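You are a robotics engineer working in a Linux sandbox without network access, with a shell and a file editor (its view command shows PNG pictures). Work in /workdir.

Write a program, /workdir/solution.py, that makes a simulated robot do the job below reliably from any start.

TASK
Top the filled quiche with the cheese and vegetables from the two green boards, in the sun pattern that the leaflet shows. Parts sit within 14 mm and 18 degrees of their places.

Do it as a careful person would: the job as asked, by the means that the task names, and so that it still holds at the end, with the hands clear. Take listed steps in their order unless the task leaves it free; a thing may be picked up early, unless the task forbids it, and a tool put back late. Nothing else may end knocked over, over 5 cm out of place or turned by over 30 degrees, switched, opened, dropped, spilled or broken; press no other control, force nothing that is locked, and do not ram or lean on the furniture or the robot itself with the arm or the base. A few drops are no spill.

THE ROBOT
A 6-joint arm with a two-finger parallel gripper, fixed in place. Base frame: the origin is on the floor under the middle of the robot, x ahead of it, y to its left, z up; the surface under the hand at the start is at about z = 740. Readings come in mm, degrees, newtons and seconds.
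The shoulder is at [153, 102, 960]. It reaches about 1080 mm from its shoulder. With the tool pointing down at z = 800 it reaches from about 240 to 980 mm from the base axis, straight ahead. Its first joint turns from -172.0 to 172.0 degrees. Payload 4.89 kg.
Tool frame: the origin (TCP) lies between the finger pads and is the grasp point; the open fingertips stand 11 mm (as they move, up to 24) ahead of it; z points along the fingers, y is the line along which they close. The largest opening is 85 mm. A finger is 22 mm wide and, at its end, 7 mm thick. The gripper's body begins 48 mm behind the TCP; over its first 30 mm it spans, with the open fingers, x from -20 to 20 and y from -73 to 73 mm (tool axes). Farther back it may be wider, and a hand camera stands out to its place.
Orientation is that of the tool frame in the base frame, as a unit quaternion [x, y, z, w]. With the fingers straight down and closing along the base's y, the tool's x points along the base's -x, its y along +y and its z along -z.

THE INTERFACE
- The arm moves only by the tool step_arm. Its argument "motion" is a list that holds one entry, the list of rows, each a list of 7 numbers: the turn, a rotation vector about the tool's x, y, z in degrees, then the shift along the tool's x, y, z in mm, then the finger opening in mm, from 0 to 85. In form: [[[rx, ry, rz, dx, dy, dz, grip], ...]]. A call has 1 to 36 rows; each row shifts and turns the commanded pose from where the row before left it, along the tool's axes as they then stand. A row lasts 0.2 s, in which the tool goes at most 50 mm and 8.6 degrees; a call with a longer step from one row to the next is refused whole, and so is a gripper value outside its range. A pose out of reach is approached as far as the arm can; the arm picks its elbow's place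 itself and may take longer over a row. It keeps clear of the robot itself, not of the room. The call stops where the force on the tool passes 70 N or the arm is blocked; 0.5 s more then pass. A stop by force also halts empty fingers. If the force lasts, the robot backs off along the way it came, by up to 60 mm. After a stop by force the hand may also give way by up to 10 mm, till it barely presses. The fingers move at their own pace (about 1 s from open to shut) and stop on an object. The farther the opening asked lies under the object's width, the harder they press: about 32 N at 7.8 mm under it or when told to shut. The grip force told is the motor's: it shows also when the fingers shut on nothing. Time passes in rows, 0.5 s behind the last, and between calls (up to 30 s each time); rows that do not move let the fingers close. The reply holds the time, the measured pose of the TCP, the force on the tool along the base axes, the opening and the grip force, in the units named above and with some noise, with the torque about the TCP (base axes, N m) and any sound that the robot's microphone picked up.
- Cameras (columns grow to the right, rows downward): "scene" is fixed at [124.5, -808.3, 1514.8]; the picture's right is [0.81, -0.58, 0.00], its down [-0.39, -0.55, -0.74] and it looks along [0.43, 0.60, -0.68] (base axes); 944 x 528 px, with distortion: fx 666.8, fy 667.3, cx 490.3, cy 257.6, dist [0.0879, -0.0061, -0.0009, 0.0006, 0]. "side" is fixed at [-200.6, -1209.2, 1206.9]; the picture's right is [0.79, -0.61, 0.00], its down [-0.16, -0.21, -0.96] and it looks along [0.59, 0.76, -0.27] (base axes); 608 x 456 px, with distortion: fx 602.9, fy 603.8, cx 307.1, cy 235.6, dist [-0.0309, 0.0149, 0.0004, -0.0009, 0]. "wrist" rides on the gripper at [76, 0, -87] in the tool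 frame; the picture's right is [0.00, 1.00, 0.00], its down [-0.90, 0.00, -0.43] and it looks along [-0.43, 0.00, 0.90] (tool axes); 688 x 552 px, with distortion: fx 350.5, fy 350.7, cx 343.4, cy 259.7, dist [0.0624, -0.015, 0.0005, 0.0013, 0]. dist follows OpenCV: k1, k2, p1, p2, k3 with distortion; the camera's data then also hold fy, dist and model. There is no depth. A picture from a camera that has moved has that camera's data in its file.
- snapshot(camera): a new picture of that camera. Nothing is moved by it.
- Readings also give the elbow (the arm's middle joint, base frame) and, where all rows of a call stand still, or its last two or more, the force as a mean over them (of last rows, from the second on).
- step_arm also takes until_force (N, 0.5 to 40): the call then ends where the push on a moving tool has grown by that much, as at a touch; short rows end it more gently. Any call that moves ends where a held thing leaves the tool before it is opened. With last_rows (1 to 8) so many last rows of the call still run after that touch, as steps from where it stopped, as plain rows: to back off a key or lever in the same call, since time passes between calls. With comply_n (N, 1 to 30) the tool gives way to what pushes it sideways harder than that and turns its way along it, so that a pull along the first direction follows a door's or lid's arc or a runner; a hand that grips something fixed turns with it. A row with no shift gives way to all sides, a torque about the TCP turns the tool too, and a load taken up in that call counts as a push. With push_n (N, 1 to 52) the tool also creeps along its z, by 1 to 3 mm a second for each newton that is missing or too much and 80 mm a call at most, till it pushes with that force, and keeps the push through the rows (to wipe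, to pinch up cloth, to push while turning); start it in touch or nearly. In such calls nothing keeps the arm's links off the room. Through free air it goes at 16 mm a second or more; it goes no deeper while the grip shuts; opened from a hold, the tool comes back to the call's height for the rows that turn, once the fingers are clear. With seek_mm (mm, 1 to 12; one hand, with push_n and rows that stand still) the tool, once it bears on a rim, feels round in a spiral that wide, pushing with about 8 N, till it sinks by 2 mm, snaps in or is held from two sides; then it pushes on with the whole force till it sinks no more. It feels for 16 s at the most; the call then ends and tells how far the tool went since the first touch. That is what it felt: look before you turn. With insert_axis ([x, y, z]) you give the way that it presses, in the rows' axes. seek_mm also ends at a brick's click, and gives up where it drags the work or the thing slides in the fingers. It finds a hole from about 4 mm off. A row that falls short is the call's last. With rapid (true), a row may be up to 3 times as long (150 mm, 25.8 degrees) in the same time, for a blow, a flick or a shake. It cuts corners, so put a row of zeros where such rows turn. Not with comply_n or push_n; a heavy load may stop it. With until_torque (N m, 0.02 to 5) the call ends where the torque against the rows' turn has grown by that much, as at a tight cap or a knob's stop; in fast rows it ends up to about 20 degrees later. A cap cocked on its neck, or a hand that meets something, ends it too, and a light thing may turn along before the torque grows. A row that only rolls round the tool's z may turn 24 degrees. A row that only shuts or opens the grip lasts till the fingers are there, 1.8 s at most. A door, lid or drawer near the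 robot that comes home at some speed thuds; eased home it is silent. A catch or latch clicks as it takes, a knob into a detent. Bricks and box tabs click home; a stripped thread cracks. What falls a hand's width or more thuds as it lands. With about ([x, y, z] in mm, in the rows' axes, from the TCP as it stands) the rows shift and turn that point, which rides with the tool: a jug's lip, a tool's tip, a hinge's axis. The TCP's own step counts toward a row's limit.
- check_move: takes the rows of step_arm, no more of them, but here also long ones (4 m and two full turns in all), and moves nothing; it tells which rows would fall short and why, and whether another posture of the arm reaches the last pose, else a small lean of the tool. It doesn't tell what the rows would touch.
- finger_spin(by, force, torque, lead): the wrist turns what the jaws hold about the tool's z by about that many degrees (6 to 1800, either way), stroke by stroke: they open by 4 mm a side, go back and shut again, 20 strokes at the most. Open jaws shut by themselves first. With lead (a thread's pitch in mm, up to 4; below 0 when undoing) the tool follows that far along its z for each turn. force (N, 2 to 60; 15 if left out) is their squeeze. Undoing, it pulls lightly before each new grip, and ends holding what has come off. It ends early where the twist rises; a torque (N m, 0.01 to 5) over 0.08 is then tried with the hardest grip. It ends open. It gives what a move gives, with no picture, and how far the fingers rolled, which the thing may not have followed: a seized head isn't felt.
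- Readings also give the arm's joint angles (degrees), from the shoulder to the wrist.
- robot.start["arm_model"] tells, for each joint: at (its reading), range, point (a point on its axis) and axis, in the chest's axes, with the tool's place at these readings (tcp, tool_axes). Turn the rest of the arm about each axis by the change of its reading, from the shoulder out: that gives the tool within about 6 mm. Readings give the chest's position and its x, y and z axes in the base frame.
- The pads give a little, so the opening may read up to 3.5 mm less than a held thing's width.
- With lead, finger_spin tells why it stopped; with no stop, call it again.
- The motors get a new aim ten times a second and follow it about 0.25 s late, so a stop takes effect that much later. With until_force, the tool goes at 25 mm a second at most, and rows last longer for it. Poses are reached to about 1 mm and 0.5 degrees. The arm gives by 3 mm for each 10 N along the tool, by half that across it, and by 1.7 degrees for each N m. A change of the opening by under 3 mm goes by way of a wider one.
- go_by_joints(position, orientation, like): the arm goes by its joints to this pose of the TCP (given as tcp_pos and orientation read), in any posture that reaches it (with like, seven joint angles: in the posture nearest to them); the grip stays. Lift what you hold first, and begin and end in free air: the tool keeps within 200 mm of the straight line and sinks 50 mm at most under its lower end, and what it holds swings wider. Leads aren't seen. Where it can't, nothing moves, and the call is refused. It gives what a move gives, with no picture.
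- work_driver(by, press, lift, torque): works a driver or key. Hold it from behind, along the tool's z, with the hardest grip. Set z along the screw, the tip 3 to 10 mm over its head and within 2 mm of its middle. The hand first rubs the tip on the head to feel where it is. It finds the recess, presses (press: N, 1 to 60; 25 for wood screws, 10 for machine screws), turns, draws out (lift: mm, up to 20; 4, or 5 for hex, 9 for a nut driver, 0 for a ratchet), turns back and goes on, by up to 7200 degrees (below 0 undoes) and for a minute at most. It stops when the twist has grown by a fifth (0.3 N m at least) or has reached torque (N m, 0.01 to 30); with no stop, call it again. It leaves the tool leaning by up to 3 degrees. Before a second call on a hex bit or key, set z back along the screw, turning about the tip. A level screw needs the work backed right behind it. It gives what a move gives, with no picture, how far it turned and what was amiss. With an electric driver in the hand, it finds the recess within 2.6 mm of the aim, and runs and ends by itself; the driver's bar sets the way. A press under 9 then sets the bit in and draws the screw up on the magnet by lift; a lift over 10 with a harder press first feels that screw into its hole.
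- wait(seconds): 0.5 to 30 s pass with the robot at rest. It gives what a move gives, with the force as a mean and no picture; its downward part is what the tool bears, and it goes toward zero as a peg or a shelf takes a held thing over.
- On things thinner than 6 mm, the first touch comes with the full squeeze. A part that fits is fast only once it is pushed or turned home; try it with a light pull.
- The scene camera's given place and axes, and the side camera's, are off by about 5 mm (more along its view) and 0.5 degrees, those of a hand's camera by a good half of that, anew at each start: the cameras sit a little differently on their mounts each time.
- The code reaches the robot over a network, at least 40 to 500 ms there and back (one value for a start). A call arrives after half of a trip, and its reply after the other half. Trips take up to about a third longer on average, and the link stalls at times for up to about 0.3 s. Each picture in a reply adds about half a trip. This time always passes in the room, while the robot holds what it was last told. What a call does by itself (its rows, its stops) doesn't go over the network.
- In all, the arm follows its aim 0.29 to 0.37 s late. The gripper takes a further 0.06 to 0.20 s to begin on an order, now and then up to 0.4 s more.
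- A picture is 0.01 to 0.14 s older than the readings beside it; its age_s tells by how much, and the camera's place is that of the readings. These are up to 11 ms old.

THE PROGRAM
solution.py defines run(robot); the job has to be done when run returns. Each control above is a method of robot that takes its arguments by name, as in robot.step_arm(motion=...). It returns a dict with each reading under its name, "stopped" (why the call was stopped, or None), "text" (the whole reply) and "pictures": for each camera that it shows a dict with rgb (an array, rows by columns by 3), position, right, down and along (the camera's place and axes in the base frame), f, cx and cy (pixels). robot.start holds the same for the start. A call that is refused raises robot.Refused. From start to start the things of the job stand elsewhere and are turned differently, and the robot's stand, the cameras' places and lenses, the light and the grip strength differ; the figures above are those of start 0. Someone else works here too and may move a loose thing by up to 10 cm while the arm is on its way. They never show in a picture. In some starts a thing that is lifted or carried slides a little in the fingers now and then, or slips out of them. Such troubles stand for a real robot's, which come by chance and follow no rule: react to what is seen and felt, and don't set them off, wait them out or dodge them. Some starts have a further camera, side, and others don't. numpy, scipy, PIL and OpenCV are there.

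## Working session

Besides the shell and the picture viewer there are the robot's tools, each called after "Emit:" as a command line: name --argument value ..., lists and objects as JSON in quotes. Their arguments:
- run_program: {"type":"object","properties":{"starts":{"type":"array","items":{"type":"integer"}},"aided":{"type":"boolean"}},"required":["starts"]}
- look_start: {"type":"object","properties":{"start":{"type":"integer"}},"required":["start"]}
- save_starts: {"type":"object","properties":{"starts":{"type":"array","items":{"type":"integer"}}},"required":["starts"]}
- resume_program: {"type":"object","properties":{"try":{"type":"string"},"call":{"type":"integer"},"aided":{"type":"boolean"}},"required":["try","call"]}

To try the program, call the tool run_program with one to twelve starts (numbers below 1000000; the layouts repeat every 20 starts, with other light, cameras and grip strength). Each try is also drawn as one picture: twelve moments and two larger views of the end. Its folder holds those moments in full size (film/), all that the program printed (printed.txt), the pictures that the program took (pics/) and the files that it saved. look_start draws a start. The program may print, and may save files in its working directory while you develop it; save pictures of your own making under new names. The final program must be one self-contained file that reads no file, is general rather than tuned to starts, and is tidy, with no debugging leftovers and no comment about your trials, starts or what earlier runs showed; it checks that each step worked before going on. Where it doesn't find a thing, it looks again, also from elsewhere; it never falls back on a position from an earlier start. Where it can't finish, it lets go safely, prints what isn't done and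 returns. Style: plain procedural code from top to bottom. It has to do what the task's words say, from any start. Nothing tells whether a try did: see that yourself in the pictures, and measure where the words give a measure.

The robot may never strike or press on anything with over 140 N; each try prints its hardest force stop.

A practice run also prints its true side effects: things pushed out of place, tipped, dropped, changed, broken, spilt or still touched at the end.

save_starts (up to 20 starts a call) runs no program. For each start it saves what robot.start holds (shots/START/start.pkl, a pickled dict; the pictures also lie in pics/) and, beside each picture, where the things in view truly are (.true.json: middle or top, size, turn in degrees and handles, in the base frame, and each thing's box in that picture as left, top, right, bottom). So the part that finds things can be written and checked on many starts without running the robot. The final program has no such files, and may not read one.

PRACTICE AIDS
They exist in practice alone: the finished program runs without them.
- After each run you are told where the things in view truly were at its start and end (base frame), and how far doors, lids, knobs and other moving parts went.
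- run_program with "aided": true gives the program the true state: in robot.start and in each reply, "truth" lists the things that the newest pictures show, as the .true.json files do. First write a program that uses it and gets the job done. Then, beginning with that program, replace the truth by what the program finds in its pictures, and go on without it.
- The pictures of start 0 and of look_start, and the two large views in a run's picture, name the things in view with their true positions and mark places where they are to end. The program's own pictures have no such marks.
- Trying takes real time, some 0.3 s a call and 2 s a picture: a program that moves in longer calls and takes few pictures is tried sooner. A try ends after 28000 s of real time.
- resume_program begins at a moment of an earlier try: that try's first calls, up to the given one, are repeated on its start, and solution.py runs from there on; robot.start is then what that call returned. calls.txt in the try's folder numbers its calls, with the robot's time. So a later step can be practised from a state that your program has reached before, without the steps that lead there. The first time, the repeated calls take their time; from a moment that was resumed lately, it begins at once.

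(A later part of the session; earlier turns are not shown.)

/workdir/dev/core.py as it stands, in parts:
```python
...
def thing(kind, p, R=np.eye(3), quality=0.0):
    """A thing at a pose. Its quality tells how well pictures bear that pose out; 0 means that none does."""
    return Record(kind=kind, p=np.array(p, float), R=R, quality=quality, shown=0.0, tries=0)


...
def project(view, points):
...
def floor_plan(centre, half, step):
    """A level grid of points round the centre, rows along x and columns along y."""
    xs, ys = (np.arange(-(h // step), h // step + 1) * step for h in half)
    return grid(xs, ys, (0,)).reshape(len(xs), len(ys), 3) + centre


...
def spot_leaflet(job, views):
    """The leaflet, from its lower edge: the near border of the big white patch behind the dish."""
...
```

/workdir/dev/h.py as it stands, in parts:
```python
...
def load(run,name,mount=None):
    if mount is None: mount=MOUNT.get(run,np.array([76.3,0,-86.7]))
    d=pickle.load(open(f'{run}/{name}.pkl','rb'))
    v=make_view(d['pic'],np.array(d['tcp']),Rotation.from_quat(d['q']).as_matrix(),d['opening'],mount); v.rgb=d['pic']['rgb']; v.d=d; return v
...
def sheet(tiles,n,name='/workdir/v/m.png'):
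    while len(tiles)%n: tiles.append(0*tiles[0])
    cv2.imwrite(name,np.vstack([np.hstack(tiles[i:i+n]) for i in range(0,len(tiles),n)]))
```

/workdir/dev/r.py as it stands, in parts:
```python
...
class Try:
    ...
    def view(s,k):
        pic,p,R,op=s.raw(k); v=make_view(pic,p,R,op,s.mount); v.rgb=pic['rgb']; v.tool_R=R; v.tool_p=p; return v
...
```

View /workdir/runs/003_start0/all2.png

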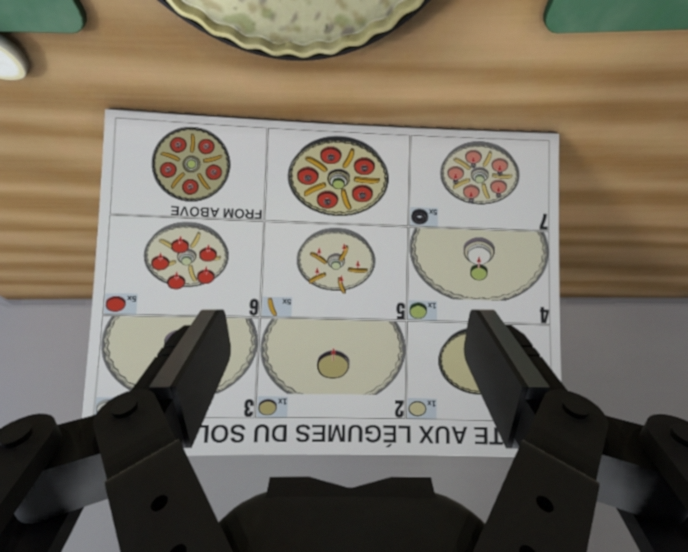

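View /workdir/v/r.png

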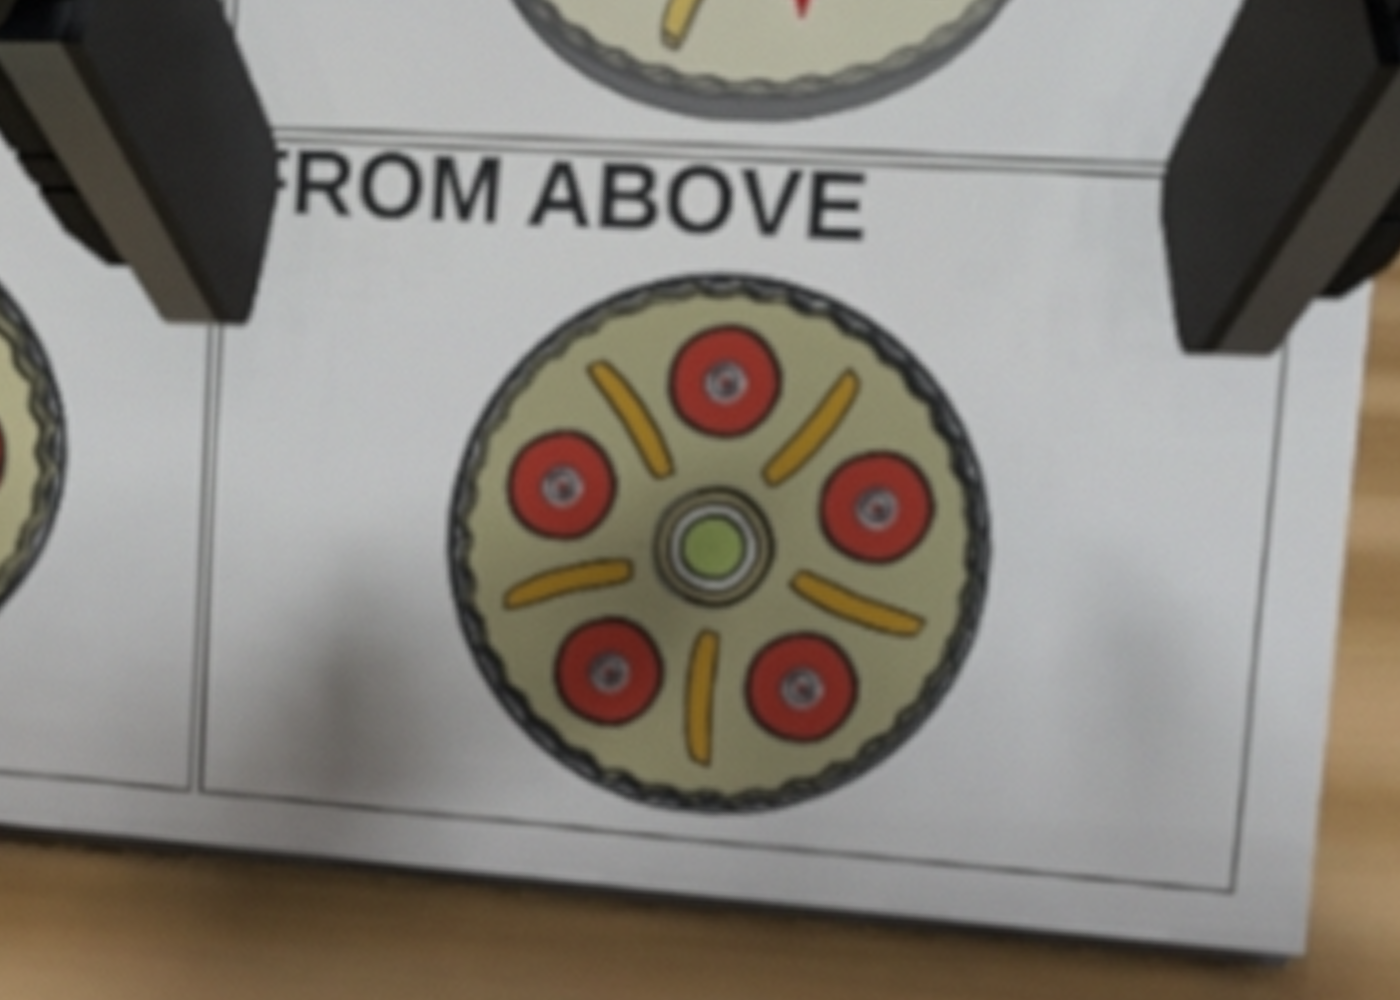

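```bash
cd /workdir/dev; cat > t39.py <<'E'
from r import *
out=[]
for name in ('017_start72','017_start74'):
    t=Try(name); n=int(name.split('start')[1])%20
    c=[x for x in json.load(open(glob.glob(f'/workdir/shots/{n}/pics/*scene*.true.json')[0]))['things'] if 'quiche' in x['name']][0]['centre']
    job=t.job; job.dish=thing('dish',c); views=[t.view(k) for k in range(2,8)]; lf=spot_leaflet(job,views)
    g=floor_plan(np.zeros(3),(150,212),.62)[::-1,::-1]@lf.R.T+lf.p
    j=json.load(open(t.dir+'/pics/000_scene.json'))
    v=Record(p=np.array(j['position']),R=np.array([j[k] for k in ('right','down','along')]).T,focal=np.array([j.get('f',j.get('fx')),j['fy']]),centre=np.array([j['cx'],j['cy']]),lens=j['dist'])
    out.append(cv2.remap(cv2.imread(t.dir+'/pics/000_scene.png'),project(v,g).astype(np.float32),None,cv2.INTER_CUBIC))
    v=views[4]; out.append(cv2.remap(v.rgb[:,:,::-1].copy(),project(v,g).astype(np.float32),None,cv2.INTER_CUBIC))
sheet(out,2)
E
python t39.py
```

```text
(no output)
```

View /workdir/v/m.png

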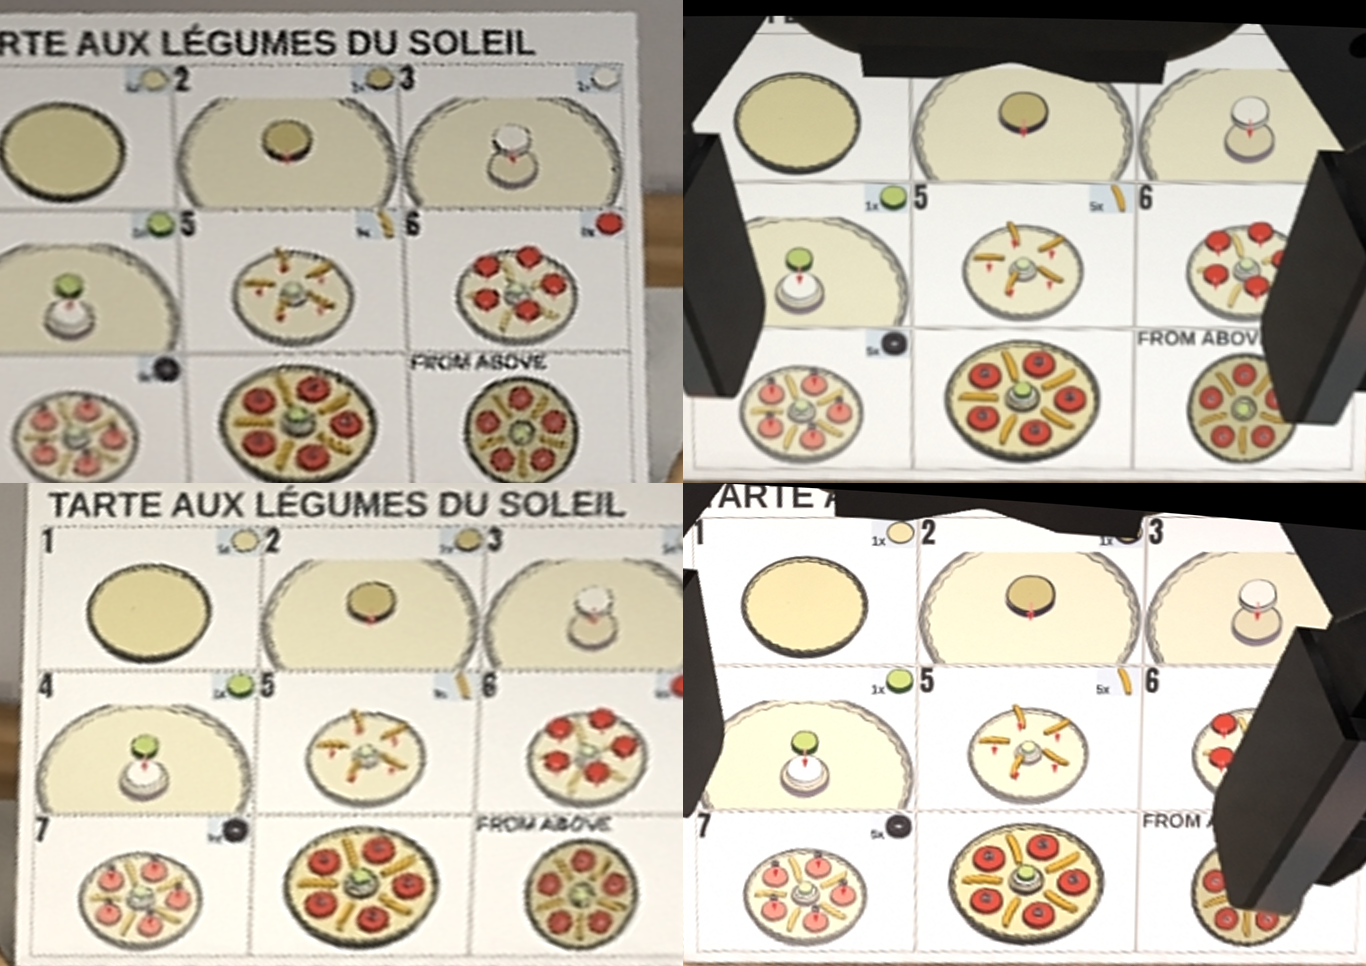

